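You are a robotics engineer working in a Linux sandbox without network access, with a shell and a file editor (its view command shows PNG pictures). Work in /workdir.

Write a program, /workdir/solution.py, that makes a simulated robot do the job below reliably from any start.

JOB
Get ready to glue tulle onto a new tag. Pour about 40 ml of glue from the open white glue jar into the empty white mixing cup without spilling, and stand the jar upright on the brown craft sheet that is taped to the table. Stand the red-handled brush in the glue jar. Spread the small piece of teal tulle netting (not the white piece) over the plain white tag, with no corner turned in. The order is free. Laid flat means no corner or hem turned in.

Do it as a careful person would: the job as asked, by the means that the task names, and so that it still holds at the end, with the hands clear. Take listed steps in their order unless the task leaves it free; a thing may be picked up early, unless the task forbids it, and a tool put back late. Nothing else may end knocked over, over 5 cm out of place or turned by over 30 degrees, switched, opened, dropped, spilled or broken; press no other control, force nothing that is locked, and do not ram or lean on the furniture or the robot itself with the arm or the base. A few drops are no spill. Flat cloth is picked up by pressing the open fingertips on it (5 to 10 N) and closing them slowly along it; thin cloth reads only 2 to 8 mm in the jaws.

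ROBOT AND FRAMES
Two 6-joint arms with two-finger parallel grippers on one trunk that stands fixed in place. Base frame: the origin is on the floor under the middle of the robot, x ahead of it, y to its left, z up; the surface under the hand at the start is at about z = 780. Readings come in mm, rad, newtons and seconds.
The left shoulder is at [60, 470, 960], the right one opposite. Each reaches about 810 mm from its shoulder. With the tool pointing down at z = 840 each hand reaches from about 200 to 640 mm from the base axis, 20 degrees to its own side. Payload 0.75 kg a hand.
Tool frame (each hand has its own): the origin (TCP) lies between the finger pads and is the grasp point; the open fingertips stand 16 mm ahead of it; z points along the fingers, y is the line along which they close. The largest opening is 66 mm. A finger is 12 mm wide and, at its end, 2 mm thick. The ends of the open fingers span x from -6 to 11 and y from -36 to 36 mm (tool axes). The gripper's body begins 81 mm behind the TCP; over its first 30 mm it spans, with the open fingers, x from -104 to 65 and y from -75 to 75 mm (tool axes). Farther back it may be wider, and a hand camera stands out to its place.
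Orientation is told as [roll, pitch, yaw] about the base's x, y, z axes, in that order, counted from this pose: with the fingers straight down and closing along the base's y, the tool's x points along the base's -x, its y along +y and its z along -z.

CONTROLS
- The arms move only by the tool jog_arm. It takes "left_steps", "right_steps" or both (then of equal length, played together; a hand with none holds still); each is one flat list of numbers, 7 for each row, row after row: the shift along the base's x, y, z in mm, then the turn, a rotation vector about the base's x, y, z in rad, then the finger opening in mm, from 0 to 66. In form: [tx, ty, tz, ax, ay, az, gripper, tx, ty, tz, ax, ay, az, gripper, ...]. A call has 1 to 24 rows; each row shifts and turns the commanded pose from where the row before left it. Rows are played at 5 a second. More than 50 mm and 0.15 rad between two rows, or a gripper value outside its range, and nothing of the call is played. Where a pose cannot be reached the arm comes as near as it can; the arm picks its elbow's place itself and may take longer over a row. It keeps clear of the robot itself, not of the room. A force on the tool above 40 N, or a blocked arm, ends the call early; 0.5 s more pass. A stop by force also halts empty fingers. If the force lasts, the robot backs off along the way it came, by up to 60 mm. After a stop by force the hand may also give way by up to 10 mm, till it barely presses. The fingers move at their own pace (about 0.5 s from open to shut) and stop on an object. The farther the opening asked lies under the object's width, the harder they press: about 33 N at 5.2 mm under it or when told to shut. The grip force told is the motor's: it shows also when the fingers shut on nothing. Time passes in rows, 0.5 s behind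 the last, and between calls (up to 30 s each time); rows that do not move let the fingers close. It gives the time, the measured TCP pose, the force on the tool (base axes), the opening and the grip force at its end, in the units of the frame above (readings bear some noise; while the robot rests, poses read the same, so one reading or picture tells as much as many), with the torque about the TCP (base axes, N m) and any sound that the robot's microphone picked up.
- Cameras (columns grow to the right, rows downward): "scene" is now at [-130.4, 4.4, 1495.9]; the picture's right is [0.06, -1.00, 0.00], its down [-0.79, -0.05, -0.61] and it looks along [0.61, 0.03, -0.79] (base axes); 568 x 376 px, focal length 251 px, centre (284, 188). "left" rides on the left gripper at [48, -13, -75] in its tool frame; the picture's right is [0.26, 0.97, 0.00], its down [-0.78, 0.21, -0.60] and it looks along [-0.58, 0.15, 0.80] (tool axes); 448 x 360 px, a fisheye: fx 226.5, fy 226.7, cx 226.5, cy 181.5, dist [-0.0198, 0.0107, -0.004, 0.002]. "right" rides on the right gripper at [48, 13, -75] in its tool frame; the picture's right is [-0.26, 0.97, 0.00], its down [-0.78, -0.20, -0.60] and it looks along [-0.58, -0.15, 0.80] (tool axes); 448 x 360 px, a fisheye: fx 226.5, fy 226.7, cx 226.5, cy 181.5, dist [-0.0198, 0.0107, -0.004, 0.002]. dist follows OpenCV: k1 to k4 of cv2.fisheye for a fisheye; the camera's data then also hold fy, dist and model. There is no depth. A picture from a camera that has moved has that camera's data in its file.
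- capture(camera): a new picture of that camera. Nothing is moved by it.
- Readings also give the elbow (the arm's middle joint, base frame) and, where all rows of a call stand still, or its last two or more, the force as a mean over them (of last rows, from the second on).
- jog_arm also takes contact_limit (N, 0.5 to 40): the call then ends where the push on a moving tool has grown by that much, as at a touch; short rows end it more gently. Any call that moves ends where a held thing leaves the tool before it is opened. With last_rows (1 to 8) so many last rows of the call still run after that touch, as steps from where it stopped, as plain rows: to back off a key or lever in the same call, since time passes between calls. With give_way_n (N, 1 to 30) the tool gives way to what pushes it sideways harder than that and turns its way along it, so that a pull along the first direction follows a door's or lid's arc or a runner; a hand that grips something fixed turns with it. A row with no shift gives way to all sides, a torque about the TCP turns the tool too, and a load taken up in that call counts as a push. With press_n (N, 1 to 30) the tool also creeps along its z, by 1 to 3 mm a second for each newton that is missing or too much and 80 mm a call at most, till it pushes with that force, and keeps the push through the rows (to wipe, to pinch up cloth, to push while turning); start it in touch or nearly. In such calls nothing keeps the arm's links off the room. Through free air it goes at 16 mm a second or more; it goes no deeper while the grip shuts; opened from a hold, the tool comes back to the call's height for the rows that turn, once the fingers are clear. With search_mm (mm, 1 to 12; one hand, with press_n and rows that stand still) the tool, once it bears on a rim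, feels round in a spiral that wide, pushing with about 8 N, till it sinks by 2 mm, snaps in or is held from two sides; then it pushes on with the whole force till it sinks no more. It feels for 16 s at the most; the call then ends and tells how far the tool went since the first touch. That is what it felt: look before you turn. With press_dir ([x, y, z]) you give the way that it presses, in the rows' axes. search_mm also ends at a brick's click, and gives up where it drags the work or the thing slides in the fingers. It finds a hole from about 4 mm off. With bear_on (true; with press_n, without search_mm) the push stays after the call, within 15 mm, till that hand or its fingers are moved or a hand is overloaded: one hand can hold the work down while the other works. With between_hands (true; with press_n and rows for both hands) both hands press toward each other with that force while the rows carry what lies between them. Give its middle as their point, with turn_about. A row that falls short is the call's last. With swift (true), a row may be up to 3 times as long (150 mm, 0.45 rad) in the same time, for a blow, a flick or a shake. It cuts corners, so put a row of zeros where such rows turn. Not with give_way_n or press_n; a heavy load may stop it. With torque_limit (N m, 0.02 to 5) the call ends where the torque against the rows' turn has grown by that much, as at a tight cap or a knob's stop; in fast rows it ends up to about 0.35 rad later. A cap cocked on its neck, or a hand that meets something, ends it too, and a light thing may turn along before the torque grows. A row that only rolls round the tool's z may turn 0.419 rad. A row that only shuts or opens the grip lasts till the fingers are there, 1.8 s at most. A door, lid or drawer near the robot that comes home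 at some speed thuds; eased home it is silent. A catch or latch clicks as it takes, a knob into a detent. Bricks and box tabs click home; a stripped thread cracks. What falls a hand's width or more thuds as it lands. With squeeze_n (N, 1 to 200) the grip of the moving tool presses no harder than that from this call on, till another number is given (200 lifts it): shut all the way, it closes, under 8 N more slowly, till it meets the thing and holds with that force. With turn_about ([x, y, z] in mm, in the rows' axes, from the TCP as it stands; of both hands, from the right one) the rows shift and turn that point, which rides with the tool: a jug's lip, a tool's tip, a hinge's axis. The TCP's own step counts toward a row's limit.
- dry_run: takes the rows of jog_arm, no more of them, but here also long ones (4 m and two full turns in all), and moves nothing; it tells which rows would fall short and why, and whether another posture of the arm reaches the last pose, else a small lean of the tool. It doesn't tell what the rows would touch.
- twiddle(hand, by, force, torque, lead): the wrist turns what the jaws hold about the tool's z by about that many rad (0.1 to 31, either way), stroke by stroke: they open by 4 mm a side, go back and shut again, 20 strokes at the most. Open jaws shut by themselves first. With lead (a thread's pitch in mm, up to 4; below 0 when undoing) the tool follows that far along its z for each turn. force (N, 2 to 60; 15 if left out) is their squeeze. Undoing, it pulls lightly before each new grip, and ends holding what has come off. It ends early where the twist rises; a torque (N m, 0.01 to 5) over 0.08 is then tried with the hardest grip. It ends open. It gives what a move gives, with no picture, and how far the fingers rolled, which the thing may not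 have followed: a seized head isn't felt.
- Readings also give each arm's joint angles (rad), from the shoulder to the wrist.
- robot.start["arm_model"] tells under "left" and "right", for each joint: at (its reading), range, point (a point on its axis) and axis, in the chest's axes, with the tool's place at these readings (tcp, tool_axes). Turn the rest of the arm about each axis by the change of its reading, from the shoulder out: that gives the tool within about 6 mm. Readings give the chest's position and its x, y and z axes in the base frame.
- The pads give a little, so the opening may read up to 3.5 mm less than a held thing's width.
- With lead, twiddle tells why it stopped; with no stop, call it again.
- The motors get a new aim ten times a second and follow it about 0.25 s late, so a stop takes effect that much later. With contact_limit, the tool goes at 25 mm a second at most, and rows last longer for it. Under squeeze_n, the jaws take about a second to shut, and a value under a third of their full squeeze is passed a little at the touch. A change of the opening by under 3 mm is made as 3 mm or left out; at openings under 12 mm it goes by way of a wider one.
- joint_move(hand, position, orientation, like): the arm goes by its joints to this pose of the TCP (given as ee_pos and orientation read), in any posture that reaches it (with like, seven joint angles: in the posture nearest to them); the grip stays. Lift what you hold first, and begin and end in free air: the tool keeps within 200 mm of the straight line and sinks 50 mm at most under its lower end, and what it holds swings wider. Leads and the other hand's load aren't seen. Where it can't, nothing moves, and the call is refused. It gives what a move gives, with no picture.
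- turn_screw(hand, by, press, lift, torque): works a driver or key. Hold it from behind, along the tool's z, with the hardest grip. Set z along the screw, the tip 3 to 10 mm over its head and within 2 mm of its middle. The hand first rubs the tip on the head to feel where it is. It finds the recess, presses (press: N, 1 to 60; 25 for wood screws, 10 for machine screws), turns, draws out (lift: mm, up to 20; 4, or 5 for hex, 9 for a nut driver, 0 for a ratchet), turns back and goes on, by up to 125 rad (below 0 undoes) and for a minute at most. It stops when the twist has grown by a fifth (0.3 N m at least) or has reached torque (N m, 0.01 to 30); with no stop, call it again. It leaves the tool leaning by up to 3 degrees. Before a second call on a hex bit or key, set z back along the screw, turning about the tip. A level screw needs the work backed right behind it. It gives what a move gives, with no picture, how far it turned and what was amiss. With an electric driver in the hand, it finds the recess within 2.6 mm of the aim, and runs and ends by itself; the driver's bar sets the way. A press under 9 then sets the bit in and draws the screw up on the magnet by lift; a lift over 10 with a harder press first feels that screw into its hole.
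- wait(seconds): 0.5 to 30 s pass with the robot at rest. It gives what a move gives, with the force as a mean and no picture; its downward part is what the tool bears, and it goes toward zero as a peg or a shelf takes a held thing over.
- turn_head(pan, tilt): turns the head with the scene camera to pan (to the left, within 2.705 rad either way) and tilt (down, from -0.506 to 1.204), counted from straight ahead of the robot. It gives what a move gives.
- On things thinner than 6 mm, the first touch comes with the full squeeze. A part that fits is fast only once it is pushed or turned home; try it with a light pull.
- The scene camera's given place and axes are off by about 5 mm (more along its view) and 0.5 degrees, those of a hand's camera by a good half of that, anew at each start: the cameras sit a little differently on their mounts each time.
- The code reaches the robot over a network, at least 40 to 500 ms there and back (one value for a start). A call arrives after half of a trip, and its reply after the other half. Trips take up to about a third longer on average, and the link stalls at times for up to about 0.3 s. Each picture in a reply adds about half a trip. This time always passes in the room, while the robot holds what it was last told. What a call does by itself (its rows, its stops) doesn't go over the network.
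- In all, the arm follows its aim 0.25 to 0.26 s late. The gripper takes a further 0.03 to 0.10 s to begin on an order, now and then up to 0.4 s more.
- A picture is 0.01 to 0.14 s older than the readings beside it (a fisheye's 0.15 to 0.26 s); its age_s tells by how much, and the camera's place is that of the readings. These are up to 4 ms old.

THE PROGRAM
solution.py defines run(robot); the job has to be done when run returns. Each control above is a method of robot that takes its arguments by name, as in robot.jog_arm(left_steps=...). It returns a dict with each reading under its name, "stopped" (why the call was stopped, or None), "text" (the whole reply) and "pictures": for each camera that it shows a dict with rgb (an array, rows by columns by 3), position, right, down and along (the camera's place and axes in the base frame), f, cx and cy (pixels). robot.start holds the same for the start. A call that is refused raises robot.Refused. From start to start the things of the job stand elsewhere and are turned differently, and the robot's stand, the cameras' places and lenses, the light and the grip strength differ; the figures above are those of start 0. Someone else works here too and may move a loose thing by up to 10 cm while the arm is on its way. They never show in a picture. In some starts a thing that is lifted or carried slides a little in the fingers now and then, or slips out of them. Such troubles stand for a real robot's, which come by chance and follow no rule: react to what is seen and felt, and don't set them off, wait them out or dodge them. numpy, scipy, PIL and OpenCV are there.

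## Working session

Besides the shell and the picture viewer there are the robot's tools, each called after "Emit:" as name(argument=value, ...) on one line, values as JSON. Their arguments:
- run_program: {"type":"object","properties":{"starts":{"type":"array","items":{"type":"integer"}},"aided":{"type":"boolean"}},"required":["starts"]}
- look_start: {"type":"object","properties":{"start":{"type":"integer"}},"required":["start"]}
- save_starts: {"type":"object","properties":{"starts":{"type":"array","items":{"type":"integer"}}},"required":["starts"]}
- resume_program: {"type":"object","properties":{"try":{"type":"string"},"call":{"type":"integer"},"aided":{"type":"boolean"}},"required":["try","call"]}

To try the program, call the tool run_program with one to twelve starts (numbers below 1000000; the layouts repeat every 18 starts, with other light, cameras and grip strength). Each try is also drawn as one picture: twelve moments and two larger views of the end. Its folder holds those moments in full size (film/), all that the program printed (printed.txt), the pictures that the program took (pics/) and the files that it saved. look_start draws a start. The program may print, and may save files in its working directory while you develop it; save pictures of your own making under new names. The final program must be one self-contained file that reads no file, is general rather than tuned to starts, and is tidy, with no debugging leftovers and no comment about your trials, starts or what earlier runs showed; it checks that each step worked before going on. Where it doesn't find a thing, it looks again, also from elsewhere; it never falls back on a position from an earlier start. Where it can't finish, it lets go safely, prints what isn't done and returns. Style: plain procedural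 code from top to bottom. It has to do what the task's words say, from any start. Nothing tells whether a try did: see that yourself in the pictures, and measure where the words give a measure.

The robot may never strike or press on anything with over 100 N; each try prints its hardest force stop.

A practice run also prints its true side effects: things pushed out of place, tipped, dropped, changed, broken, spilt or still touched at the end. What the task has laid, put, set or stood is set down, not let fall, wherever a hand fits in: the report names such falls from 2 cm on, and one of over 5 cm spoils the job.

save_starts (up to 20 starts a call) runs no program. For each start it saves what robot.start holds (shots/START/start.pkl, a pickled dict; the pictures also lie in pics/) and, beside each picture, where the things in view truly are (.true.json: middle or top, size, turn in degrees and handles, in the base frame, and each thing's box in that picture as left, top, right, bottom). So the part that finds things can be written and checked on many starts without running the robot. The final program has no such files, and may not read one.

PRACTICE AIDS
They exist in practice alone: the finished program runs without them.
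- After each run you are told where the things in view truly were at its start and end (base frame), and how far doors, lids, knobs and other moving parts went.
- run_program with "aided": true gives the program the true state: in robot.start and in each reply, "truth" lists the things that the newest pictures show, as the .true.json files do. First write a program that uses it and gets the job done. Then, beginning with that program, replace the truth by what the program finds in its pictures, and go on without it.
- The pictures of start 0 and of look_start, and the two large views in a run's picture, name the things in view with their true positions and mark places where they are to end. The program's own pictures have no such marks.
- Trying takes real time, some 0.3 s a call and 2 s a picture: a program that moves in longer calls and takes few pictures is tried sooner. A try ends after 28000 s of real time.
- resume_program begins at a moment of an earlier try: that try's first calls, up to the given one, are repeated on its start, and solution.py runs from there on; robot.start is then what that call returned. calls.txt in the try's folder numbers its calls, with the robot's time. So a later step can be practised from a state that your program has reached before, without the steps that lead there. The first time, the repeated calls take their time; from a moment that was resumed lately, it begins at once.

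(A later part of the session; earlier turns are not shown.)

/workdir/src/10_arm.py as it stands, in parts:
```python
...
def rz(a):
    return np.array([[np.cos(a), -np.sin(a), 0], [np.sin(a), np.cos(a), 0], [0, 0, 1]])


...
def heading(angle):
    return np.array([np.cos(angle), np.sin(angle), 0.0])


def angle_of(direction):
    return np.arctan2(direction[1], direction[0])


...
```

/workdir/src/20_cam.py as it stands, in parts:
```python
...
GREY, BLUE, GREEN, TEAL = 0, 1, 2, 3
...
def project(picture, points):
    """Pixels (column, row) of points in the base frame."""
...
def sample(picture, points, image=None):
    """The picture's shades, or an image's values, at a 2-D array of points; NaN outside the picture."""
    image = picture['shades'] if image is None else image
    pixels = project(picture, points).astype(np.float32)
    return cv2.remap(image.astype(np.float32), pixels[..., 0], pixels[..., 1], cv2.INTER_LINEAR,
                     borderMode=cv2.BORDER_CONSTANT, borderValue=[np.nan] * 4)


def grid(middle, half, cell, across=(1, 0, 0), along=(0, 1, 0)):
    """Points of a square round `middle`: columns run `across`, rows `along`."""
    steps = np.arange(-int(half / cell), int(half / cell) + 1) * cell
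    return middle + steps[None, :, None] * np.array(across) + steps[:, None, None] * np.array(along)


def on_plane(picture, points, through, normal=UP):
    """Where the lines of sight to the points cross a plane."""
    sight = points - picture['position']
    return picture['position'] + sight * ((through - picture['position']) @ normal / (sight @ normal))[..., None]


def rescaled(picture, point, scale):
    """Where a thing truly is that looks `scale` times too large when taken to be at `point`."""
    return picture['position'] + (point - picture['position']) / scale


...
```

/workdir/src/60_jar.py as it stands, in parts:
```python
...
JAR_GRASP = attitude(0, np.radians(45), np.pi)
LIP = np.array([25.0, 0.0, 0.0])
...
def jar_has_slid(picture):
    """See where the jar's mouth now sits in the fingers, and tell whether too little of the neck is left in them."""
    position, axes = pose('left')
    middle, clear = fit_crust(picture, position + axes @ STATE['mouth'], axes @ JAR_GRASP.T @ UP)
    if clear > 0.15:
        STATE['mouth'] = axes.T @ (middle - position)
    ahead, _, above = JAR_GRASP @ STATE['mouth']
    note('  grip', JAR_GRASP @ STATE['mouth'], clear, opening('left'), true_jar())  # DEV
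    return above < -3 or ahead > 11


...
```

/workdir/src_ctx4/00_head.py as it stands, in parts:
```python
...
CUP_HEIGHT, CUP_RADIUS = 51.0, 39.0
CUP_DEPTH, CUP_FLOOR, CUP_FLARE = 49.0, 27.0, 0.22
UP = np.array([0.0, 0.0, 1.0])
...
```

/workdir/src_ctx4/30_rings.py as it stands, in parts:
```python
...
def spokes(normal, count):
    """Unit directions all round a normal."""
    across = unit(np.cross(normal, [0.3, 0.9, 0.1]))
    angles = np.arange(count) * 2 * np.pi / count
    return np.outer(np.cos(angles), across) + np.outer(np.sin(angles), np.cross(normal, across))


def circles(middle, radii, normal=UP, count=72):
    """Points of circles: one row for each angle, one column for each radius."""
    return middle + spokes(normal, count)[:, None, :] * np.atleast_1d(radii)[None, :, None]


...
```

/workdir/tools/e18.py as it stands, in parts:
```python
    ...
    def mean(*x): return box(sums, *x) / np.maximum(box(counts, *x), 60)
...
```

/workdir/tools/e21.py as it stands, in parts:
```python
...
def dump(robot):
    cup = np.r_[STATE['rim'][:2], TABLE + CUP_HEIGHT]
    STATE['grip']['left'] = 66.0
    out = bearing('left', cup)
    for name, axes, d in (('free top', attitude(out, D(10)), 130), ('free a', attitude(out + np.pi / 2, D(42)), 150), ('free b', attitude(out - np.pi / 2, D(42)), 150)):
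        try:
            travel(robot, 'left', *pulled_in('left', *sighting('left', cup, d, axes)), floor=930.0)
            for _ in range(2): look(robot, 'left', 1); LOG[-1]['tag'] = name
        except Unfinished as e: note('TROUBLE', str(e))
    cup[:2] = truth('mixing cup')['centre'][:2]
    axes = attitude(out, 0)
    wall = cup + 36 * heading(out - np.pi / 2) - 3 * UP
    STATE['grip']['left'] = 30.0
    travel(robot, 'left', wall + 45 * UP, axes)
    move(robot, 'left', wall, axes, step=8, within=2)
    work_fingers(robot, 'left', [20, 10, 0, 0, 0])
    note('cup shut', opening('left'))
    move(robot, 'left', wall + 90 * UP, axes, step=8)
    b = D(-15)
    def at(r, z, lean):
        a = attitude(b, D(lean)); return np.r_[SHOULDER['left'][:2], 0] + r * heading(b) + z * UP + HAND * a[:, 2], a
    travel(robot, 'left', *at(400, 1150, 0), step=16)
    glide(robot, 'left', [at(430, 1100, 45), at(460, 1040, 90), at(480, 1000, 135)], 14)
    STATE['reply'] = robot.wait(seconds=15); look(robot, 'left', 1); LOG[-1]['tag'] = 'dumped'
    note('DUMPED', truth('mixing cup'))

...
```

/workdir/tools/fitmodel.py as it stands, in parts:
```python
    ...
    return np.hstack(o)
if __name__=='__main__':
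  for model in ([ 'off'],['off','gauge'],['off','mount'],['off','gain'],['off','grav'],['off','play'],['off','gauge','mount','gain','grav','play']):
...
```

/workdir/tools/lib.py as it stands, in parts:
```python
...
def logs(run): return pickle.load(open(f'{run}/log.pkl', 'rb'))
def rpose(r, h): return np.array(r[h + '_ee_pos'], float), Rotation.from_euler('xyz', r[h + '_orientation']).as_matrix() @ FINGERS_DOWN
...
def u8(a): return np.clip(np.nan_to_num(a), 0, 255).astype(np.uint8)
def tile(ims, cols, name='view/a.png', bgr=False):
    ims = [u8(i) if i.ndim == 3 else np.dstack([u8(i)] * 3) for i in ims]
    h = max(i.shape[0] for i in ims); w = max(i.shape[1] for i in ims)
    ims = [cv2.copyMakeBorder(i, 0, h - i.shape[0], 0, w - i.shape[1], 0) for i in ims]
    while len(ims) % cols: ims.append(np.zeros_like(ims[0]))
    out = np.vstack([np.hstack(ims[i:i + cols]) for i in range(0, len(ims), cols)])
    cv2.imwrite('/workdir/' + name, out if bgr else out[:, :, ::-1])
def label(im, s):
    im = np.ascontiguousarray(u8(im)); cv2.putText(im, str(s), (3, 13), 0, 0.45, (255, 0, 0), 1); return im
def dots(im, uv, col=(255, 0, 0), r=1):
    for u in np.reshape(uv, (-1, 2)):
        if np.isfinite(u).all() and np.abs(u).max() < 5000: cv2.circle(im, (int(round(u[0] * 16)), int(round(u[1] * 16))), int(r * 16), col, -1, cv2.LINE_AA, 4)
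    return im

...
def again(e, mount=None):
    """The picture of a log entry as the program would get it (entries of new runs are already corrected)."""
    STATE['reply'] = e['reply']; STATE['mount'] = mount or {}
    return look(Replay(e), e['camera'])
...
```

View /workdir/view/a.png

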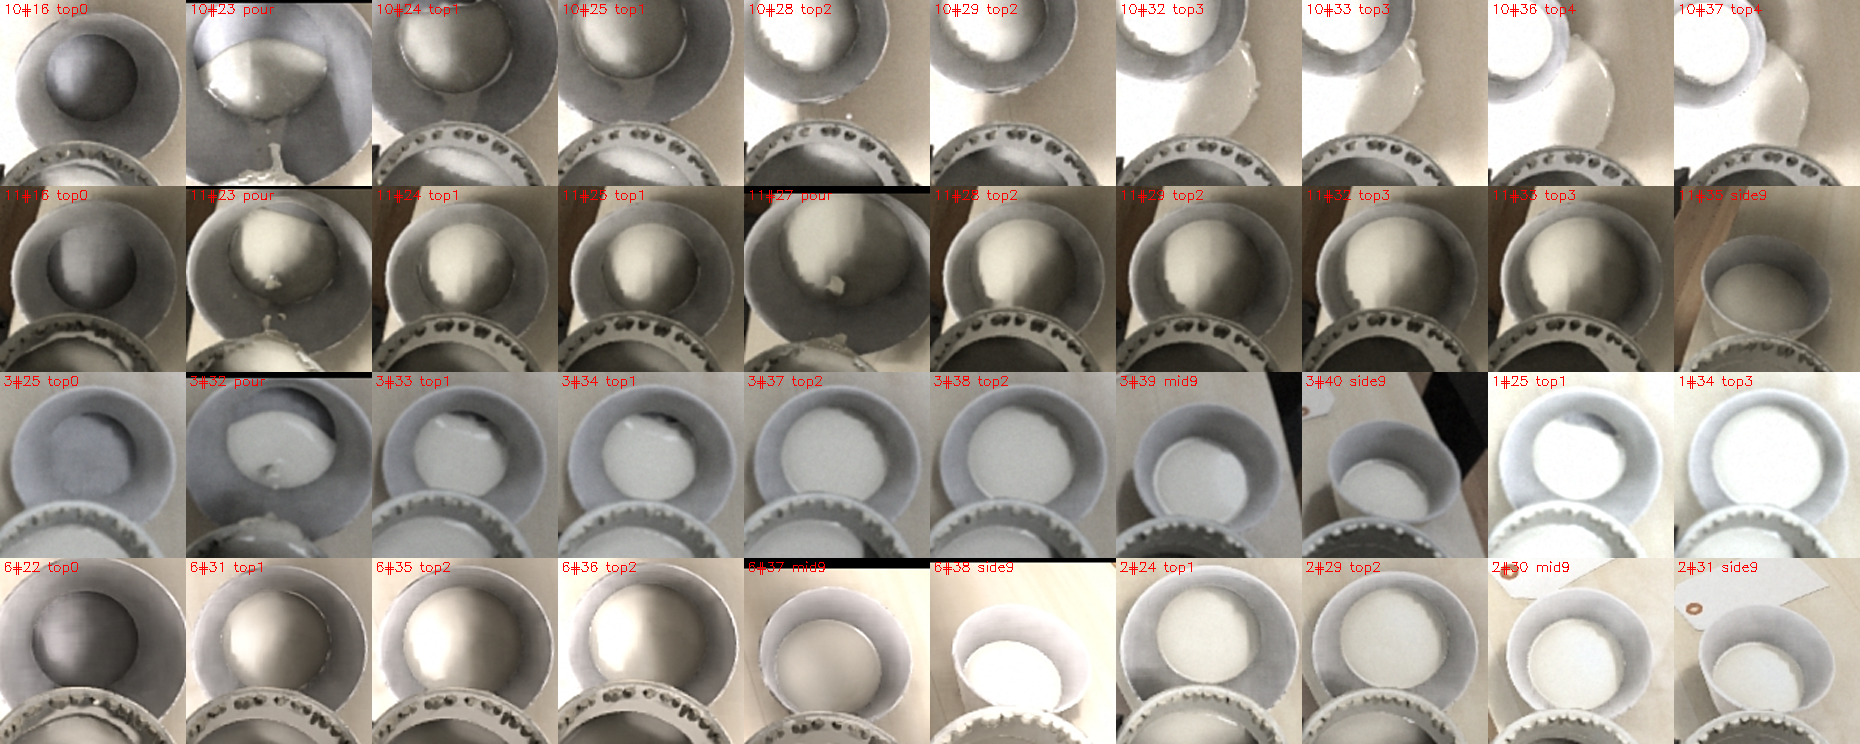

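```bash
cd /workdir; grep -E " rim " runs/024_start10/dev.txt | sed -E 's/^[0-9]+s//; s/ +rim//' | head -16 | tr '\n' ' '; python3 - <<'E'
exec(open('/workdir/tools/lib.py').read())
ims=[]
for s in (10,11,6,3,5):
    L=logs(f'runs/024_start{s}')
    pick=[[k for k,e in enumerate(L) if e['tag']==t][j] for t,j in (('side0',0),('mid0',0),('top0',0),('top2',0),('mid9',0))]
    if s==10: pick[3]=24; pick[4]=22
    for k in pick:
        pic=again(L[k]); c=project(pic,L[k]['state']['rim']).astype(int)
        for im in (pic['rgb'], np.dstack([128+800*(pic['shades'][...,BLUE]-np.median(pic['shades'][c[1]-30:c[1]+30,c[0]-30:c[0]+30,BLUE]))]*3)):
            im=cv2.copyMakeBorder(u8(im),80,80,80,80,0)[c[1]+80-62:c[1]+80+62,c[0]+80-62:c[0]+80+62]
            ims.append(label(cv2.resize(im,None,fx=1.5,fy=1.5,interpolation=cv2.INTER_CUBIC),f"{s}#{k} {L[k]['tag']}"))
tile(ims,10)
E
```

```text
#12 [5.6 -1.40 4.1] 0.99 #13 [-0.55 -0.29 0.51] 1.00 #14 [0.22 4.0 -4.0] 0.99 #15 [-2.21 -1.48 -5.3] 0.66 #16 [0.58 0.67 -3.3] 0.48 #17 [7.4 -9.2 -27.5] 0.42 #18 [6.3 9.2 3.1] 0.43 #19 [1.22 6.1 -0.42] 0.55 #20 [-0.34 8.1 2.52] 0.38 #21 [-0.76 7.0 -1.22] 0.42 #22 [1.96 6.7 0.33] 0.41 #23 [0.67 7.7 1.30] 0.38 #24 [-4.9 -3.3 3.5] 0.35 #25 [2.47 -3.5 15.0] 0.36 #26 [-1.46 1.58 3.1] 0.33 #27 [4.3 0.43 11.9] 0.33 
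```

View /workdir/view/a.png

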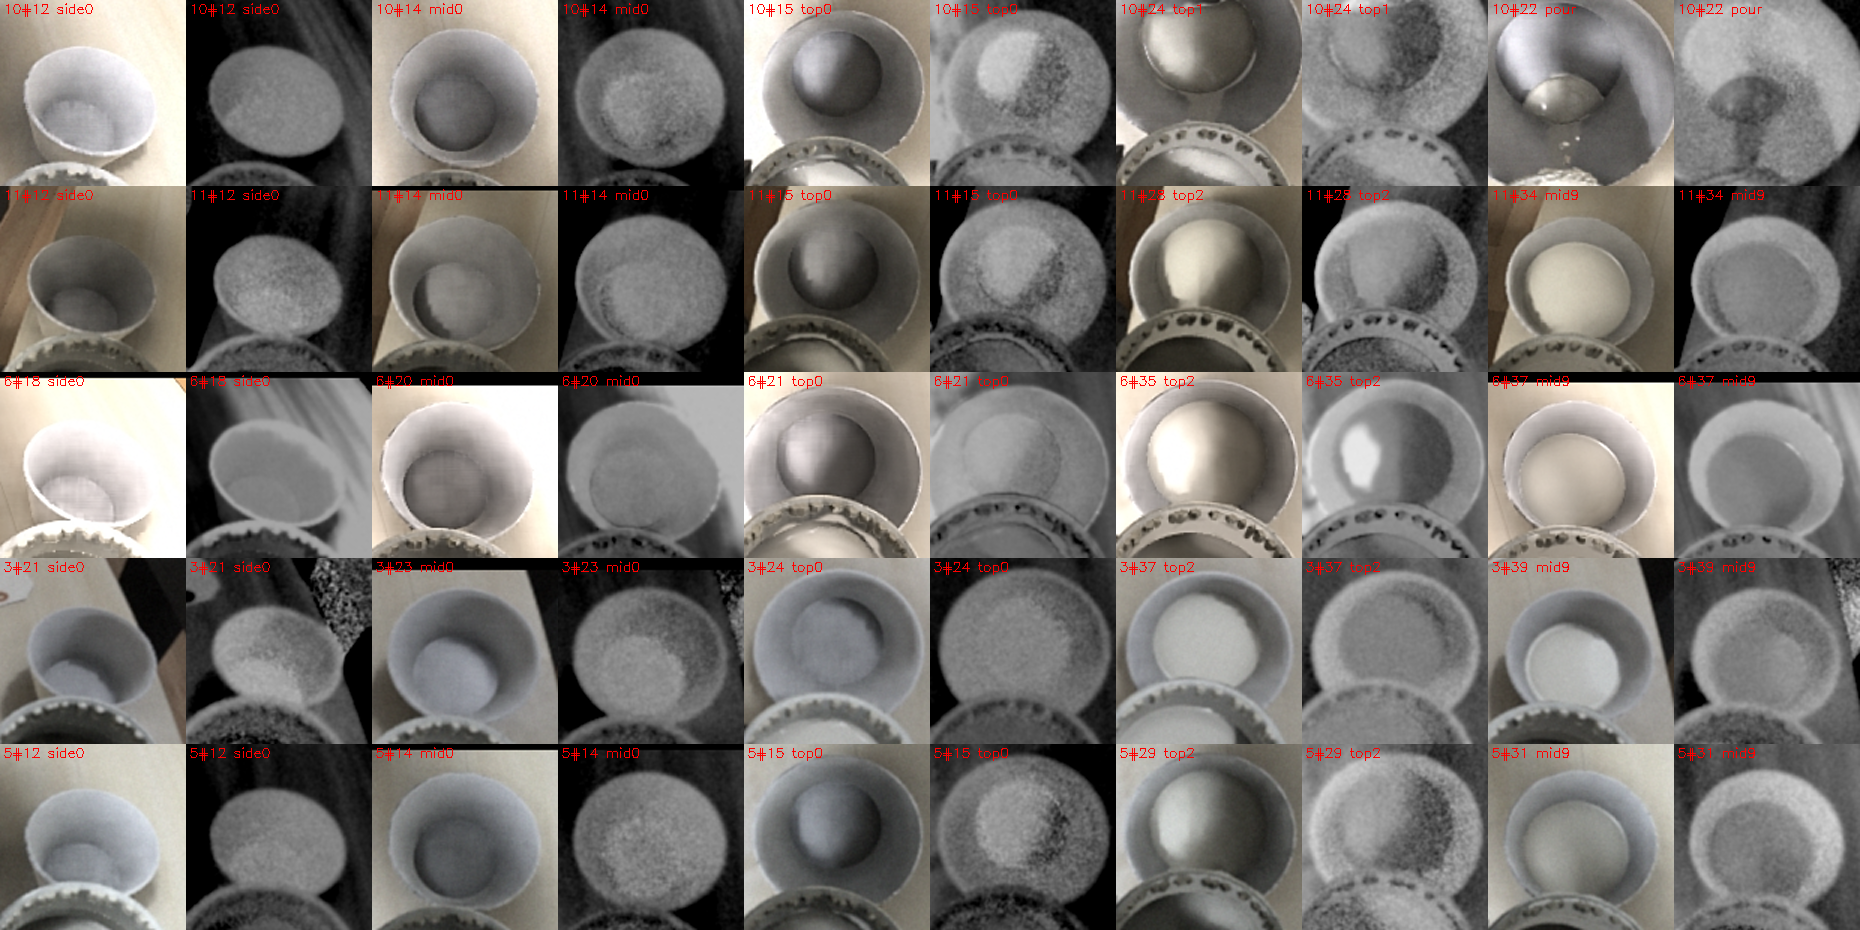

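```bash
cd /workdir; cat > tools/ev_glue.py <<'E'
exec(open('/workdir/tools/lib.py').read())
TRUEV={1:57,2:39,3:39,4:50,5:49,6:49,7:37,10:0,11:68,15:40}
def edge_map(picture, middle, radii, wb, wg, wa):
    polar = sample(picture, circles(middle, radii, UP, 120))
    polar = gaussian_filter1d(polar, 1.0, 0, mode='wrap')
    slope = gaussian_filter1d(polar, 3.0, 1, order=1) / 0.2
    wide = gaussian_filter1d(polar, 10.0, 1, order=1) / 0.2
    s = wb * slope[..., BLUE] + wg * slope[..., GREY] + wa * np.abs(np.nan_to_num(slope - wide)[..., GREY])
    return np.nan_to_num(np.tanh(s / 0.04))
def fit_edge(picture, guess, radius, search, spread, w):
    middle = np.array(guess, float); d = spokes(UP, 120); across, along = spokes(UP, 4)[:2]
    for reach, span in ((search, spread), (search / 4, spread/2), (0.5, 1)):
        pad = int((1.5 * reach + 3) / 0.2); n = int(span / 0.2)
        radii = radius + 0.2 * np.arange(-n - pad, n + pad + 1)
        strength = edge_map(picture, middle, radii, *w)
        steps = np.linspace(-reach, reach, 13)
        shifts = np.array([u * across + v * along for u in steps for v in steps])
        cols = np.round(shifts @ d.T / 0.2).astype(int)[:, :, None] + pad + np.arange(2 * n + 1)
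        scores = strength[np.arange(120)[None, :, None], cols].mean(1)
        i, j = np.unravel_index(scores.argmax(), scores.shape)
        middle, radius = middle + shifts[i], radii[pad + j]
        if 0 < j < 2 * n:
            a, b, c = scores[i, j - 1:j + 2]; radius += 0.1 * (a - c) / (a - 2 * b + c - 1e-9)
    return middle, radius, scores.max()
def vol(picture, rim, radius):
    levels = np.arange(-10, CUP_DEPTH, 0.25); radii = CUP_FLOOR + CUP_FLARE * levels
    over = (picture['position'] - rim)[2]
    level = np.interp(radius / (over + 36), radii / (over + CUP_DEPTH - levels), levels)
    top = CUP_FLOOR + CUP_FLARE * level
    return np.pi * level * (CUP_FLOOR ** 2 + CUP_FLOOR * top + top ** 2) / 3000
DATA={}
for s in TRUEV:
    L=logs(f'runs/024_start{s}'); base=[e for e in L if e['tag']=='mid0'][0]['state']['rim']
    tops=[k for k,e in enumerate(L) if e['tag'].startswith('top')]
    ks=tops[-2:]+[k for k,e in enumerate(L) if e['tag'] in('mid9','side9','free top','free a')]
    DATA[s]=(L,base,ks)
def evaluate(wr, wp, show=True):
    errs=[]
    for s,(L,base,ks) in DATA.items():
        o=[]
        for k in ks:
            pic=again(L[k]); m,r,sc=fit_edge(pic,base,CUP_RADIUS,10,3,wr); rim=rescaled(pic,m,r/CUP_RADIUS)
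            m2,r2,sc2=fit_edge(pic,rim-36*UP,29,5,5,wp); v=vol(pic,rim,r2)
            o.append(f"{L[k]['tag'][-5:]} {v:.0f} {sc:.1f}/{sc2:.1f}"); errs.append((L[k]['tag'][:3],v-TRUEV[s]) if s!=10 else ('x',0))
        if show: print(s,TRUEV[s],'|',' | '.join(o))
    print(wr,wp,*[f"{t}: {np.mean(e):.1f}±{np.std(e):.1f} max {np.abs(e-np.mean(e)).max():.0f};" for t in ('top','mid','sid','fre') for e in [np.array([x for n,x in errs if n==t])]])
if __name__=='__main__':
    evaluate((-1,0,0.15),(1,-0.15,0.1))
    for wr,wp in (((-1,0,0),(1,-0.15,0)),((-1,0,0.15),(1,-0.15,0)),((-1,0,0.15),(1,-0.25,0.25)),((-1,0,0.3),(1,-0.1,0.2)),((-1,0,0.15),(0.5,-0.25,0.1))): evaluate(wr,wp,False)
E
time python3 tools/ev_glue.py
```

```text
1 57 | top3 55 0.5/0.4 | top3 57 0.6/0.4 | mid9 54 0.5/0.4 | side9 68 0.5/0.2 | side9 67 0.5/0.3 | e top 57 0.7/0.5 | e top 56 0.7/0.5 | ree a 55 0.3/0.1 | ree a 51 0.3/0.1
2 39 | top2 37 0.7/0.5 | top2 37 0.7/0.5 | mid9 38 0.6/0.4 | side9 38 0.5/0.3 | side9 38 0.5/0.3 | e top 40 0.8/0.5 | e top 40 0.8/0.5 | ree a 25 0.3/0.3 | ree a -0 0.2/0.3
3 39 | top2 37 0.6/0.4 | top2 37 0.6/0.4 | mid9 30 0.5/0.4 | side9 36 0.6/0.3 | side9 36 0.6/0.3 | e top 36 0.8/0.5 | e top 38 0.8/0.5 | ree a 56 0.6/0.3 | ree a 56 0.6/0.3
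4 50 | top2 47 0.6/0.4 | top2 49 0.6/0.4 | mid9 44 0.6/0.4 | side9 62 0.7/0.3 | side9 65 0.7/0.3 | e top 51 0.8/0.5 | e top 51 0.8/0.5 | ree a 66 0.7/0.3 | ree a 66 0.7/0.3
5 49 | top2 47 0.5/0.4 | top2 39 0.5/0.3 | mid9 46 0.6/0.5 | side9 53 0.7/0.3 | side9 55 0.7/0.3 | e top 50 0.8/0.5 | e top 51 0.8/0.5 | ree a 71 0.7/0.3 | ree a 66 0.7/0.3
6 49 | top2 46 0.5/0.5 | top2 46 0.4/0.5 | mid9 47 0.6/0.4 | side9 57 0.6/0.1 | side9 57 0.6/0.0 | e top 48 0.7/0.4 | e top 59 0.6/0.3 | ree a 60 0.6/0.2 | ree a 59 0.6/0.2
7 37 | top2 37 0.6/0.4 | top2 38 0.6/0.4 | mid9 38 0.6/0.3 | side9 36 0.6/0.3 | side9 37 0.6/0.3 | e top 38 0.8/0.5 | e top 38 0.8/0.5 | ree a 55 0.6/0.3 | ree a 55 0.6/0.3
10 0 | top4 50 0.2/0.1 | top4 37 0.1/0.1 | mid9 51 0.1/0.1 | side9 66 0.1/0.1 | side9 -21 0.1/0.1 | e top 3 0.3/0.0 | e top 1 0.2/0.0 | ree a 62 0.2/0.0 | ree a 51 0.2/0.0
11 68 | top3 51 0.6/0.4 | top3 59 0.7/0.4 | mid9 67 0.7/0.4 | side9 68 0.7/0.2 | side9 76 0.7/0.2 | e top 64 0.9/0.5 | e top 56 0.9/0.5 | ree a 56 0.7/0.1 | ree a 72 0.7/0.1
15 40 | top2 39 0.6/0.5 | top2 39 0.6/0.5 | mid9 36 0.7/0.5 | side9 49 0.7/0.3 | side9 48 0.8/0.3 | e top 41 0.8/0.5 | e top 41 0.8/0.5 | ree a 56 0.5/0.2 | ree a 53 0.6/0.3
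(-1, 0, 0.15) (1, -0.15, 0.1) top: -3.3±4.3 max 14; mid: -3.0±2.8 max 6; sid: 5.0±5.5 max 10; fre: 3.3±11.7 max 43;
(-1, 0, 0) (1, -0.15, 0) top: -3.3±4.6 max 16; mid: -2.7±3.3 max 7; sid: 4.6±5.1 max 9; fre: 1.7±13.7 max 42;
(-1, 0, 0.15) (1, -0.15, 0) top: -3.3±4.5 max 15; mid: -2.6±3.2 max 7; sid: 5.0±5.1 max 8; fre: 2.0±13.4 max 42;
(-1, 0, 0.15) (1, -0.25, 0.25) top: -6.5±8.4 max 28; mid: -4.4±2.3 max 4; sid: 4.7±7.7 max 13; fre: 3.1±11.8 max 42;
(-1, 0, 0.3) (1, -0.1, 0.2) top: -2.4±3.6 max 13; mid: -2.3±3.0 max 7; sid: 5.6±5.8 max 10; fre: 4.7±9.3 max 21;
(-1, 0, 0.15) (0.5, -0.25, 0.1) top: -11.0±10.9 max 29; mid: -4.8±2.4 max 4; sid: 2.0±8.1 max 14; fre: 2.1±12.1 max 41;
real	0m30.576s
user	0m30.248s
sys	0m0.290s
```

```bash
cd /workdir; cat > /tmp/v.py <<'E'
__name__='x'
exec(open('/workdir/tools/ev_glue.py').read())
ims=[]
for s,k in ((11,32),(11,33),(5,30),(3,39),(4,31),(6,35),(10,24),(11,34)):
    L,base,ks=DATA[s]; pic=again(L[k]); m,r,sc=fit_edge(pic,base,CUP_RADIUS,10,3,(-1,0,0.15)); rim=rescaled(pic,m,r/CUP_RADIUS)
    m2,r2,sc2=fit_edge(pic,rim-36*UP,29,5,5,(1,-0.15,0.1))
    P=grid(rim-36*UP,52,0.45); F=sample(pic,P); out=F[...,BLUE]-0.15*F[...,GREY]
    a=u8(rgb(pic,P)*200/np.nanpercentile(rgb(pic,P)[60:-60,60:-60],95)); b=u8(np.dstack([128+900*(out-np.nanmedian(out[40:-40,40:-40]))]*3))
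    for im in (a,b):
        im=np.ascontiguousarray(im)
        for ring in (circles(m2,[r2],UP,24)[:,0], on_plane(pic,circles(rim,[39],UP,24)[:,0],m2)): dots(im,(ring[:,:2]-P[0,0,:2])/0.45,r=0.8)
        ims.append(label(im,f"{s}#{k} {vol(pic,rim,r2):.0f} r{r2:.1f} z{rim[2]:.0f}"))
tile(ims,8)
E
python3 /tmp/v.py
```

```text
(no output)
```

View /workdir/view/a.png

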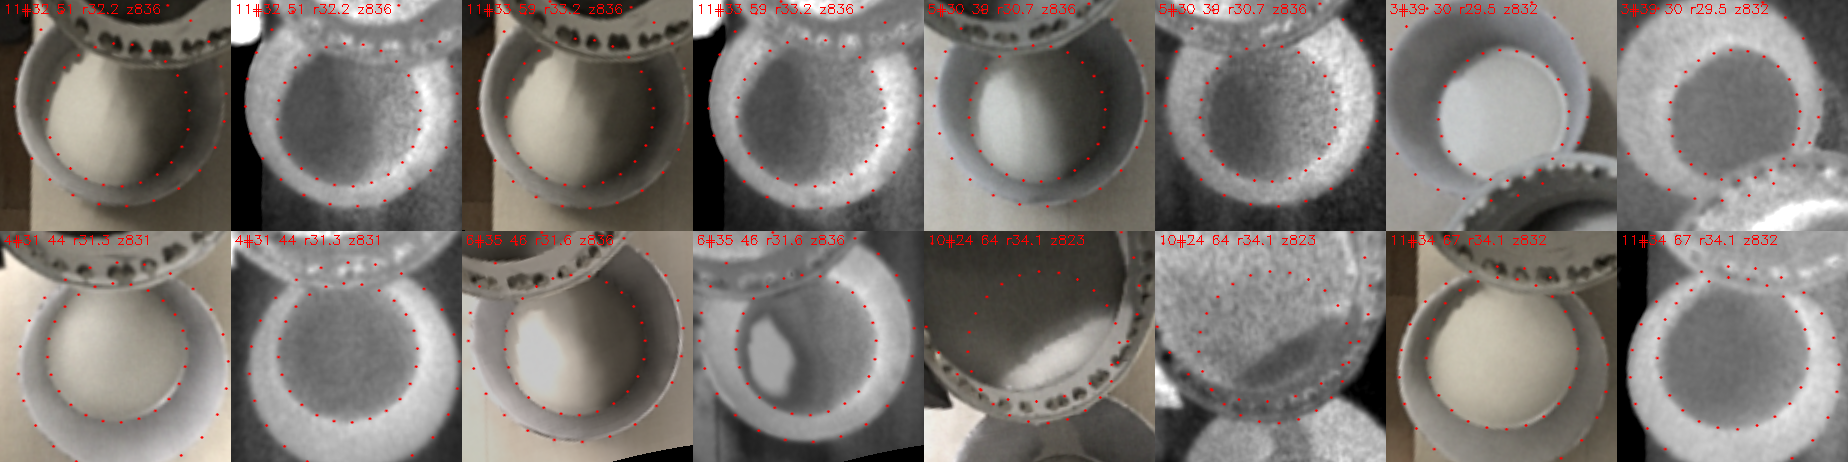

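```bash
cd /workdir; cat > /tmp/v.py <<'E'
__name__='x'
exec(open('/workdir/tools/ev_glue.py').read())
P={}
for s,(L,base,ks) in DATA.items():
    if s==10: continue
    for name,kk in (('top',ks[:1]),('top',ks[1:2]),('avg',ks[:2]),('mid',ks[2:3]),('free',ks[5:6]),('free',ks[6:7])):
        pics=[again(L[k]) for k in kk]; fits=[]
        for pic in pics:
            m,r,sc=fit_edge(pic,base,CUP_RADIUS,10,3,(-1,0,0.2)); fits.append(rescaled(pic,m,r/CUP_RADIUS))
        if len(pics)>1:
            # warp second onto first through rim plane
            a,b=pics; d=(project(b,fits[1])-project(a,fits[0])).astype(np.float32)
            a['shades']=(a['shades']+cv2.warpAffine(b['shades'],np.float32([[1,0,-d[0]],[0,1,-d[1]]]),(448,360)))/2
        P.setdefault(name,[]).append((s,pics[0],fits[0]))
for wp in [(1,-k,a) for k in (0,0.07,0.15) for a in (0.1,0.3,0.6)]+[(0.3,0,1),(0,0,1)]:
    o=[]
    for name,items in P.items():
        e=np.array([vol(pic,rim,fit_edge(pic,rim-36*UP,30,4,5,wp)[1])-TRUEV[s] for s,pic,rim in items])
        o.append(f"{name} {np.median(e):.1f}±{e.std():.1f} [{e.min():.0f},{e.max():.0f}]")
    print(wp,' | '.join(o))
for name in ('avg','mid'):
    for s,pic,rim in P[name]:
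        m,r,sc=fit_edge(pic,rim-36*UP,30,4,5,(1,-0.07,0.3)); v=vol(pic,rim,r)
        lev=np.interp(TRUEV[s],[0,10,20,30,40,50,60,70],[0,4.2,8.2,11.9,15.5,18.8,22,25])
        c=on_plane(pic,m,rim-(49-lev)*UP)-rim
        L=DATA[s][0]; e=[e for e in L if e['tag']==('top0' if name=='avg' else 'mid0')][-1]; p0=again(e)
        m0,r0,_=fit_edge(p0,DATA[s][1],CUP_RADIUS,10,3,(-1,0,0.2)); rim0=rescaled(p0,m0,r0/CUP_RADIUS)
        m1,r1,s1=fit_edge(p0,rim0-49*UP,27,4,2,(0,0,1))
        print(name,s,TRUEV[s],f'{v:.0f}','pool off',c[:2],'floor off',(m1-rim0)[:2]*(49-lev)/49,f'floor r {r1:.1f} sc {s1:.2f}')
E
time python3 /tmp/v.py
```

```text
(1, 0, 0.1) top 1.8±3.9 [-5,12] | avg -0.3±3.3 [-7,3] | mid -0.7±11.8 [-36,7] | free 3.1±4.8 [-5,16]
(1, 0, 0.3) top -0.1±2.3 [-5,7] | avg -2.5±1.8 [-5,1] | mid 0.3±6.0 [-3,17] | free 2.0±2.6 [-0,10]
(1, 0, 0.6) top -1.2±1.9 [-7,2] | avg -2.6±1.6 [-5,0] | mid -0.3±3.6 [-4,8] | free 1.9±2.2 [-1,10]
(1, -0.07, 0.1) top -0.8±3.7 [-15,1] | avg -2.5±3.0 [-10,1] | mid -0.8±6.2 [-19,3] | free 1.6±2.3 [-1,11]
(1, -0.07, 0.3) top -1.3±3.5 [-15,1] | avg -2.7±2.9 [-11,0] | mid -2.8±3.1 [-9,1] | free 1.7±2.0 [-1,9]
(1, -0.07, 0.6) top -1.6±3.4 [-15,1] | avg -3.1±3.0 [-11,0] | mid -2.8±3.0 [-8,2] | free 1.5±2.0 [-1,8]
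(1, -0.15, 0.1) top -2.1±4.2 [-17,1] | avg -3.3±3.1 [-12,-1] | mid -3.3±2.9 [-10,1] | free 1.0±3.8 [-12,10]
(1, -0.15, 0.3) top -2.0±5.4 [-25,1] | avg -3.6±2.9 [-12,-1] | mid -3.2±2.9 [-9,1] | free 1.0±2.2 [-1,9]
(1, -0.15, 0.6) top -1.9±6.3 [-28,2] | avg -3.6±3.1 [-12,-0] | mid -3.1±2.9 [-8,1] | free 0.8±1.3 [-1,3]
(0.3, 0, 1) top -1.7±6.3 [-28,2] | avg -3.1±3.5 [-11,2] | mid -3.6±3.2 [-8,3] | free 0.7±1.5 [-1,4]
(0, 0, 1) top -1.9±6.4 [-28,3] | avg -2.5±4.9 [-5,8] | mid -3.9±3.3 [-8,3] | free 0.6±1.7 [-1,5]
avg 1 57 54 pool off [-0.5  2.3] floor off [0.  1.4] floor r 27.0 sc 0.45
avg 2 39 28 pool off [-0.8 -0.2] floor off [-1.1 -0.9] floor r 27.0 sc 0.58
avg 3 39 39 pool off [0.2 1.1] floor off [0.5 0.9] floor r 27.0 sc 0.54
avg 4 50 48 pool off [-0.5 -1.1] floor off [ 0.3 -0.9] floor r 27.1 sc 0.67
avg 5 49 46 pool off [ 0.2 -1. ] floor off [ 0.2 -0.2] floor r 26.9 sc 0.66
avg 6 49 45 pool off [-1.2  0.2] floor off [-0.8 -0.1] floor r 27.1 sc 0.86
avg 7 37 36 pool off [0.1 1.4] floor off [0.1 0.8] floor r 27.0 sc 0.62
avg 11 68 62 pool off [-0.  -0.3] floor off [-0.  -0.5] floor r 26.8 sc 0.74
avg 15 40 37 pool off [0.7 1.4] floor off [0.6 0.4] floor r 27.0 sc 0.51
mid 1 57 53 pool off [-1.4  0. ] floor off [-1.1  0.6] floor r 27.2 sc 0.45
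mid 2 39 38 pool off [-1.3 -1.7] floor off [-1.5 -1.6] floor r 27.1 sc 0.57
mid 3 39 30 pool off [1.6 0.4] floor off [0.1 0. ] floor r 27.2 sc 0.50
mid 4 50 45 pool off [0. 1.] floor off [-0.2 -0.2] floor r 27.1 sc 0.62
mid 5 49 46 pool off [1.3 1.5] floor off [0.7 0.7] floor r 27.0 sc 0.61
mid 6 49 50 pool off [-1.1  1.2] floor off [-0.8  0.9] floor r 27.0 sc 0.69
mid 7 37 37 pool off [-0.4 -0.1] floor off [-0.1 -0. ] floor r 27.1 sc 0.61
mid 11 68 69 pool off [-0.1 -0.3] floor off [-0.1  0.2] floor r 27.1 sc 0.59
mid 15 40 36 pool off [0.1 0.4] floor off [-0.2  0.3] floor r 27.1 sc 0.65
real	0m16.078s
user	0m15.531s
sys	0m0.308s
```

```bash
cd /workdir; cat > /tmp/v.py <<'E'
__name__='x'
exec(open('/workdir/tools/ev_glue.py').read())
WR=(-1,0,0.3)
def rim_of(pic,base):
    m,r,sc=fit_edge(pic,base,CUP_RADIUS,10,3,WR); return rescaled(pic,m,r/CUP_RADIUS)
def strength(picture, middle, radii, w):
    return edge_map(picture, middle, radii, *w)
def level_fit(pic, rim, floor, w, free):
    d = spokes(UP, 120); across, along = spokes(UP, 4)[:2]
    plane=rim-36*UP; mid=on_plane(pic,rim+(floor-rim)*36/49,plane)
    radii=np.arange(14,48,0.1); 
    polar = sample(pic, circles(mid, radii, UP, 120)); polar = gaussian_filter1d(polar, 1.0, 0, mode='wrap')
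    slope = gaussian_filter1d(polar, 6.0, 1, order=1) / 0.1; wide = gaussian_filter1d(polar, 20.0, 1, order=1) / 0.1
    S=np.nan_to_num(np.tanh((w[0]*slope[...,BLUE]+w[1]*slope[...,GREY]+w[2]*np.abs(np.nan_to_num(slope-wide)[...,GREY]))/0.04))
    best=(-9,0)
    for h in np.arange(0,32,0.2):
        c=floor+(rim-floor)*h/49; sc=(pic['position']-plane)[2]/(pic['position']-c)[2]; c2=on_plane(pic,c,plane)-mid; r=(27+0.22*h)*sc
        ring=c+d*(27+0.22*h); vis=np.linalg.norm(on_plane(pic,ring,rim)-rim,axis=1)<36.5
        for u in np.linspace(-free,free,5):
            for v in np.linspace(-free,free,5):
                o=c2+u*across+v*along; a=d@o; rr=a+np.sqrt(r*r-o@o+a*a)
                val=(S[np.arange(120),np.clip(np.round((rr-14)/0.1).astype(int),0,len(radii)-1)]*vis).mean()-0.02*(u*u+v*v)/max(free,0.1)**2
                if val>best[0]: best=(val,h)
    h=best[1]; top=27+0.22*h
    return np.pi*h*(27**2+27*top+top**2)/3000
P={}
for s,(L,base,ks) in DATA.items():
    if s==10: continue
    for name,k,ref in (('top',ks[0],'top0'),('top',ks[1],'top0'),('mid',ks[2],'mid0'),('side',ks[3],'side0'),('side',ks[4],'side0')):
        p0=again([e for e in L if e['tag']==ref][-1]); r0=rim_of(p0,base); m1,r1,s1=fit_edge(p0,r0-49*UP,27,4,1,(0,0,1))
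        pic=again(L[k]); rim=rim_of(pic,base); P.setdefault(name,[]).append((s,pic,rim,rim+m1-r0))
for wp in [(1,0,0.3),(1,0,0.6),(1,-0.07,0.4),(0,0,1)]:
  for free,ref in ((0.3,1),(0.8,1),(2,0)):
    o=[]
    for name,items in P.items():
        e=np.array([level_fit(pic,rim,floor if ref else rim-49*UP,wp,free)-TRUEV[s] for s,pic,rim,floor in items])
        o.append(f"{name} {np.median(e):.1f}±{e.std():.1f} [{e.min():.0f},{e.max():.0f}]")
    print(wp,free,ref,' | '.join(o))
E
time python3 /tmp/v.py
```

```text
(1, 0, 0.3) 0.3 1 top -0.7±1.8 [-5,2] | mid 0.3±1.5 [-3,2] | side 1.3±7.1 [-14,15]
(1, 0, 0.3) 0.8 1 top -0.7±1.9 [-6,2] | mid 1.0±5.4 [-3,17] | side 1.5±7.0 [-14,16]
(1, 0, 0.3) 2 0 top -0.9±2.0 [-7,2] | mid 0.3±4.5 [-3,13] | side 4.3±4.5 [-1,17]
(1, 0, 0.6) 0.3 1 top -1.3±1.8 [-6,2] | mid 0.4±1.5 [-4,2] | side 2.5±5.7 [-0,19]
(1, 0, 0.6) 0.8 1 top -1.3±1.8 [-7,1] | mid -0.3±1.8 [-4,2] | side 2.8±5.6 [-0,17]
(1, 0, 0.6) 2 0 top -1.4±2.2 [-8,1] | mid 0.3±3.1 [-3,8] | side 1.8±3.7 [-1,12]
(1, -0.07, 0.4) 0.3 1 top -1.4±1.9 [-7,1] | mid -0.3±1.4 [-3,2] | side 1.5±4.0 [-6,14]
(1, -0.07, 0.4) 0.8 1 top -1.4±1.9 [-7,2] | mid 0.4±3.3 [-9,2] | side 2.5±4.1 [-1,13]
(1, -0.07, 0.4) 2 0 top -1.4±3.6 [-16,1] | mid -0.8±3.2 [-10,1] | side 2.0±3.7 [-1,12]
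(0, 0, 1) 0.3 1 top -1.9±1.9 [-7,2] | mid -1.4±3.1 [-9,2] | side 2.5±5.1 [-0,19]
(0, 0, 1) 0.8 1 top -1.9±2.4 [-9,2] | mid -1.4±2.9 [-8,2] | side 2.2±4.5 [-0,14]
(0, 0, 1) 2 0 top -1.4±7.9 [-33,8] | mid -2.8±3.5 [-9,3] | side 3.0±3.4 [-1,10]
real	1m4.456s
user	1m3.626s
sys	0m0.224s
```

```bash
cd /workdir; cat > /tmp/v.py <<'E'
__name__='x'
exec(open('/workdir/tools/ev_glue.py').read())
ims=[]
for s,(L,base,ks) in DATA.items():
    o=[]; rim=base
    for k,e in enumerate(L):
        if e['tag'] in('side0','mid0','top0','pour','top1'):
            pic=again(e); m,r,sc=fit_edge(pic,base,CUP_RADIUS,10,2.5,(-1,0,0.3)); rim=rescaled(pic,m,r/CUP_RADIUS)
            c=np.r_[tr(e,'mixing cup')['centre'][:2],831.]; az=angle_of(rpose(e['reply'],'left')[1][:,2]*[1,1,0]) 
            if e['tag']=='side0': A=az
            if k%2==0 or e['tag']!='pour': o.append(f"{e['state']['tilt']:.0f}:{(rz(-A)@(rim-c)).round().astype(int)}{sc:.1f}".replace('  ',' ').replace('[ ','['))
            if e['tag']=='pour' and L[k+1]['tag'] in ('top1','top2'):
                im=pic['rgb'].copy(); p,a=rpose(e['reply'],'left'); J=a@JAR_GRASP.T; lip=p+a@e['state']['mouth']+J@LIP
                dots(im,project(pic,rim-40*UP),(0,0,255),2); dots(im,project(pic,np.r_[lip[:2],rim[2]-40]),(255,0,0),2); dots(im,project(pic,lip),(0,255,0),2); dots(im,project(pic,circles(rim,[39],UP,24)[:,0]),r=0.7)
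                ims.append(label(im[0:150,150:335],f"{s}#{k}"))
            if e['tag']=='top1': break
    print(s,*o)
    e=[e for e in L if e['tag']=='top0'][0]; pic=again(e)
    print('   absent', [round(fit_edge(pic,base+60*heading(A+a),CUP_RADIUS,10,2.5,(-1,0,0.3))[2],2) for a in (0,1.5,-1.5)], [round(fit_edge(pic,base+25*heading(A+a),CUP_RADIUS,10,2.5,(-1,0,0.3))[2],2) for a in (0,1.5,-1.5,3)])
tile([cv2.resize(i,None,fx=1.8,fy=1.8) for i in ims],5)
E
time python3 /tmp/v.py
```

```text
1 0:[-1 -9 2]0.6 0:[-1 -9 2]0.6 22:[-2 -8 2]0.6 45:[-6 -4 2]0.6 45:[-5 -3 4]0.5 50:[-6 -2 4]0.7 55:[-6 -1 3]0.7 60:[-6 0 4]0.8 65:[-7 2 3]0.7 45:[-5 -3 3]0.6
   absent [np.float32(0.07), np.float32(0.1), np.float32(0.16)] [np.float32(0.26), np.float32(0.13), np.float32(0.24), np.float32(0.18)]
2 0:[-7 7 18]0.6 0:[-7 7 18]0.6 22:[1 5 14]0.7 45:[4 1 5]0.7 45:[3 1 6]0.7 50:[3 0 4]0.7 55:[3 0 3]0.8 60:[2 0 2]0.8 45:[3 1 6]0.7
   absent [np.float32(0.04), np.float32(0.06), np.float32(0.11)] [np.float32(0.17), np.float32(0.23), np.float32(0.11), np.float32(0.2)]
3 0:[-5 -6 1]0.7 0:[-6 -6 1]0.7 22:[-4 -5 1]0.7 45:[-2 -2 3]0.7 45:[-2 -1 3]0.7 48:[-2 -1 4]0.7 52:[-2 -1 4]0.7 58:[-2 -1 3]0.6 62:[0 0 4]0.6 45:[-2 -1 2]0.6
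   absent [np.float32(0.09), np.float32(0.08), np.float32(0.12)] [np.float32(0.27), np.float32(0.21), np.float32(0.23), np.float32(0.19)]
4 0:[-7 5 -4]0.7 0:[-7 5 -4]0.7 22:[-7 2 0]0.7 45:[-2 -3 5]0.7 45:[-3 -3 6]0.6 50:[-1 -4 6]0.7 55:[-1 -5 5]0.6 60:[1 -5 3]0.6 65:[2 -6 3]0.5 45:[-2 -3 6]0.6
   absent [np.float32(0.04), np.float32(0.15), np.float32(0.17)] [np.float32(0.13), np.float32(0.3), np.float32(0.27), np.float32(0.24)]
5 0:[-5 -2 3]0.7 0:[-5 -2 4]0.7 22:[-3 -1 4]0.7 45:[2 0 5]0.7 45:[2 0 5]0.6 50:[2 0 4]0.6 55:[3 1 3]0.6 60:[3 2 1]0.5 65:[3 2 0]0.5 45:[2 0 5]0.6
   absent [np.float32(0.05), np.float32(0.16), np.float32(0.13)] [np.float32(0.21), np.float32(0.33), np.float32(0.18), np.float32(0.27)]
6 0:[0 6 5]0.5 0:[-1 5 6]0.4 22:[1 4 3]0.6 45:[1 3 4]0.5 45:[1 3 4]0.5 50:[1 3 4]0.6 55:[1 2 5]0.4 60:[0 2 5]0.4 65:[2 2 4]0.3 45:[1 3 4]0.6
   absent [np.float32(0.02), np.float32(0.18), np.float32(0.18)] [np.float32(0.16), np.float32(0.18), np.float32(0.21), np.float32(0.22)]
7 0:[-4 -3 3]0.7 0:[-4 -3 3]0.7 22:[-3 -3 3]0.7 45:[-3 -2 3]0.7 45:[-3 -1 3]0.6 48:[-2 -1 3]0.7 52:[-3 -1 4]0.7 58:[-4 -1 3]0.6 62:[-2 -1 2]0.6 45:[-3 -1 3]0.7
   absent [np.float32(0.07), np.float32(0.12), np.float32(0.18)] [np.float32(0.26), np.float32(0.15), np.float32(0.23), np.float32(0.2)]
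10 0:[1 1 11]0.8 0:[1 1 11]0.8 22:[5 2 7]0.8 45:[5 3 5]0.6 45:[4 3 2]0.6 50:[4 3 3]0.5 55:[-9 8 15]0.3 60:[-42 -15  2]0.2 45:[-61 -15  5]0.4
   absent [np.float32(0.05), np.float32(0.14), np.float32(0.14)] [np.float32(0.21), np.float32(0.26), np.float32(0.19), np.float32(0.3)]
11 0:[-4 7 1]0.8 0:[-4 6 1]0.8 22:[-4 5 1]0.8 45:[-3 2 5]0.7 45:[-3 1 4]0.7 50:[-3 1 5]0.7 55:[-2 1 5]0.7 60:[-2 0 3]0.6 45:[-3 2 5]0.7
   absent [np.float32(0.1), np.float32(0.16), np.float32(0.16)] [np.float32(0.29), np.float32(0.2), np.float32(0.24), np.float32(0.23)]
15 0:[-4 -1 2]0.8 0:[-4 -1 2]0.8 22:[-3 0 2]0.8 45:[-1 1 2]0.7 45:[-1 2 3]0.7 50:[-1 2 3]0.7 55:[0 2 2]0.7 60:[0 2 1]0.6 45:[-1 1 2]0.6
   absent [np.float32(0.08), np.float32(0.13), np.float32(0.15)] [np.float32(0.33), np.float32(0.16), np.float32(0.21), np.float32(0.17)]
real	0m6.451s
user	0m6.373s
sys	0m0.225s
```

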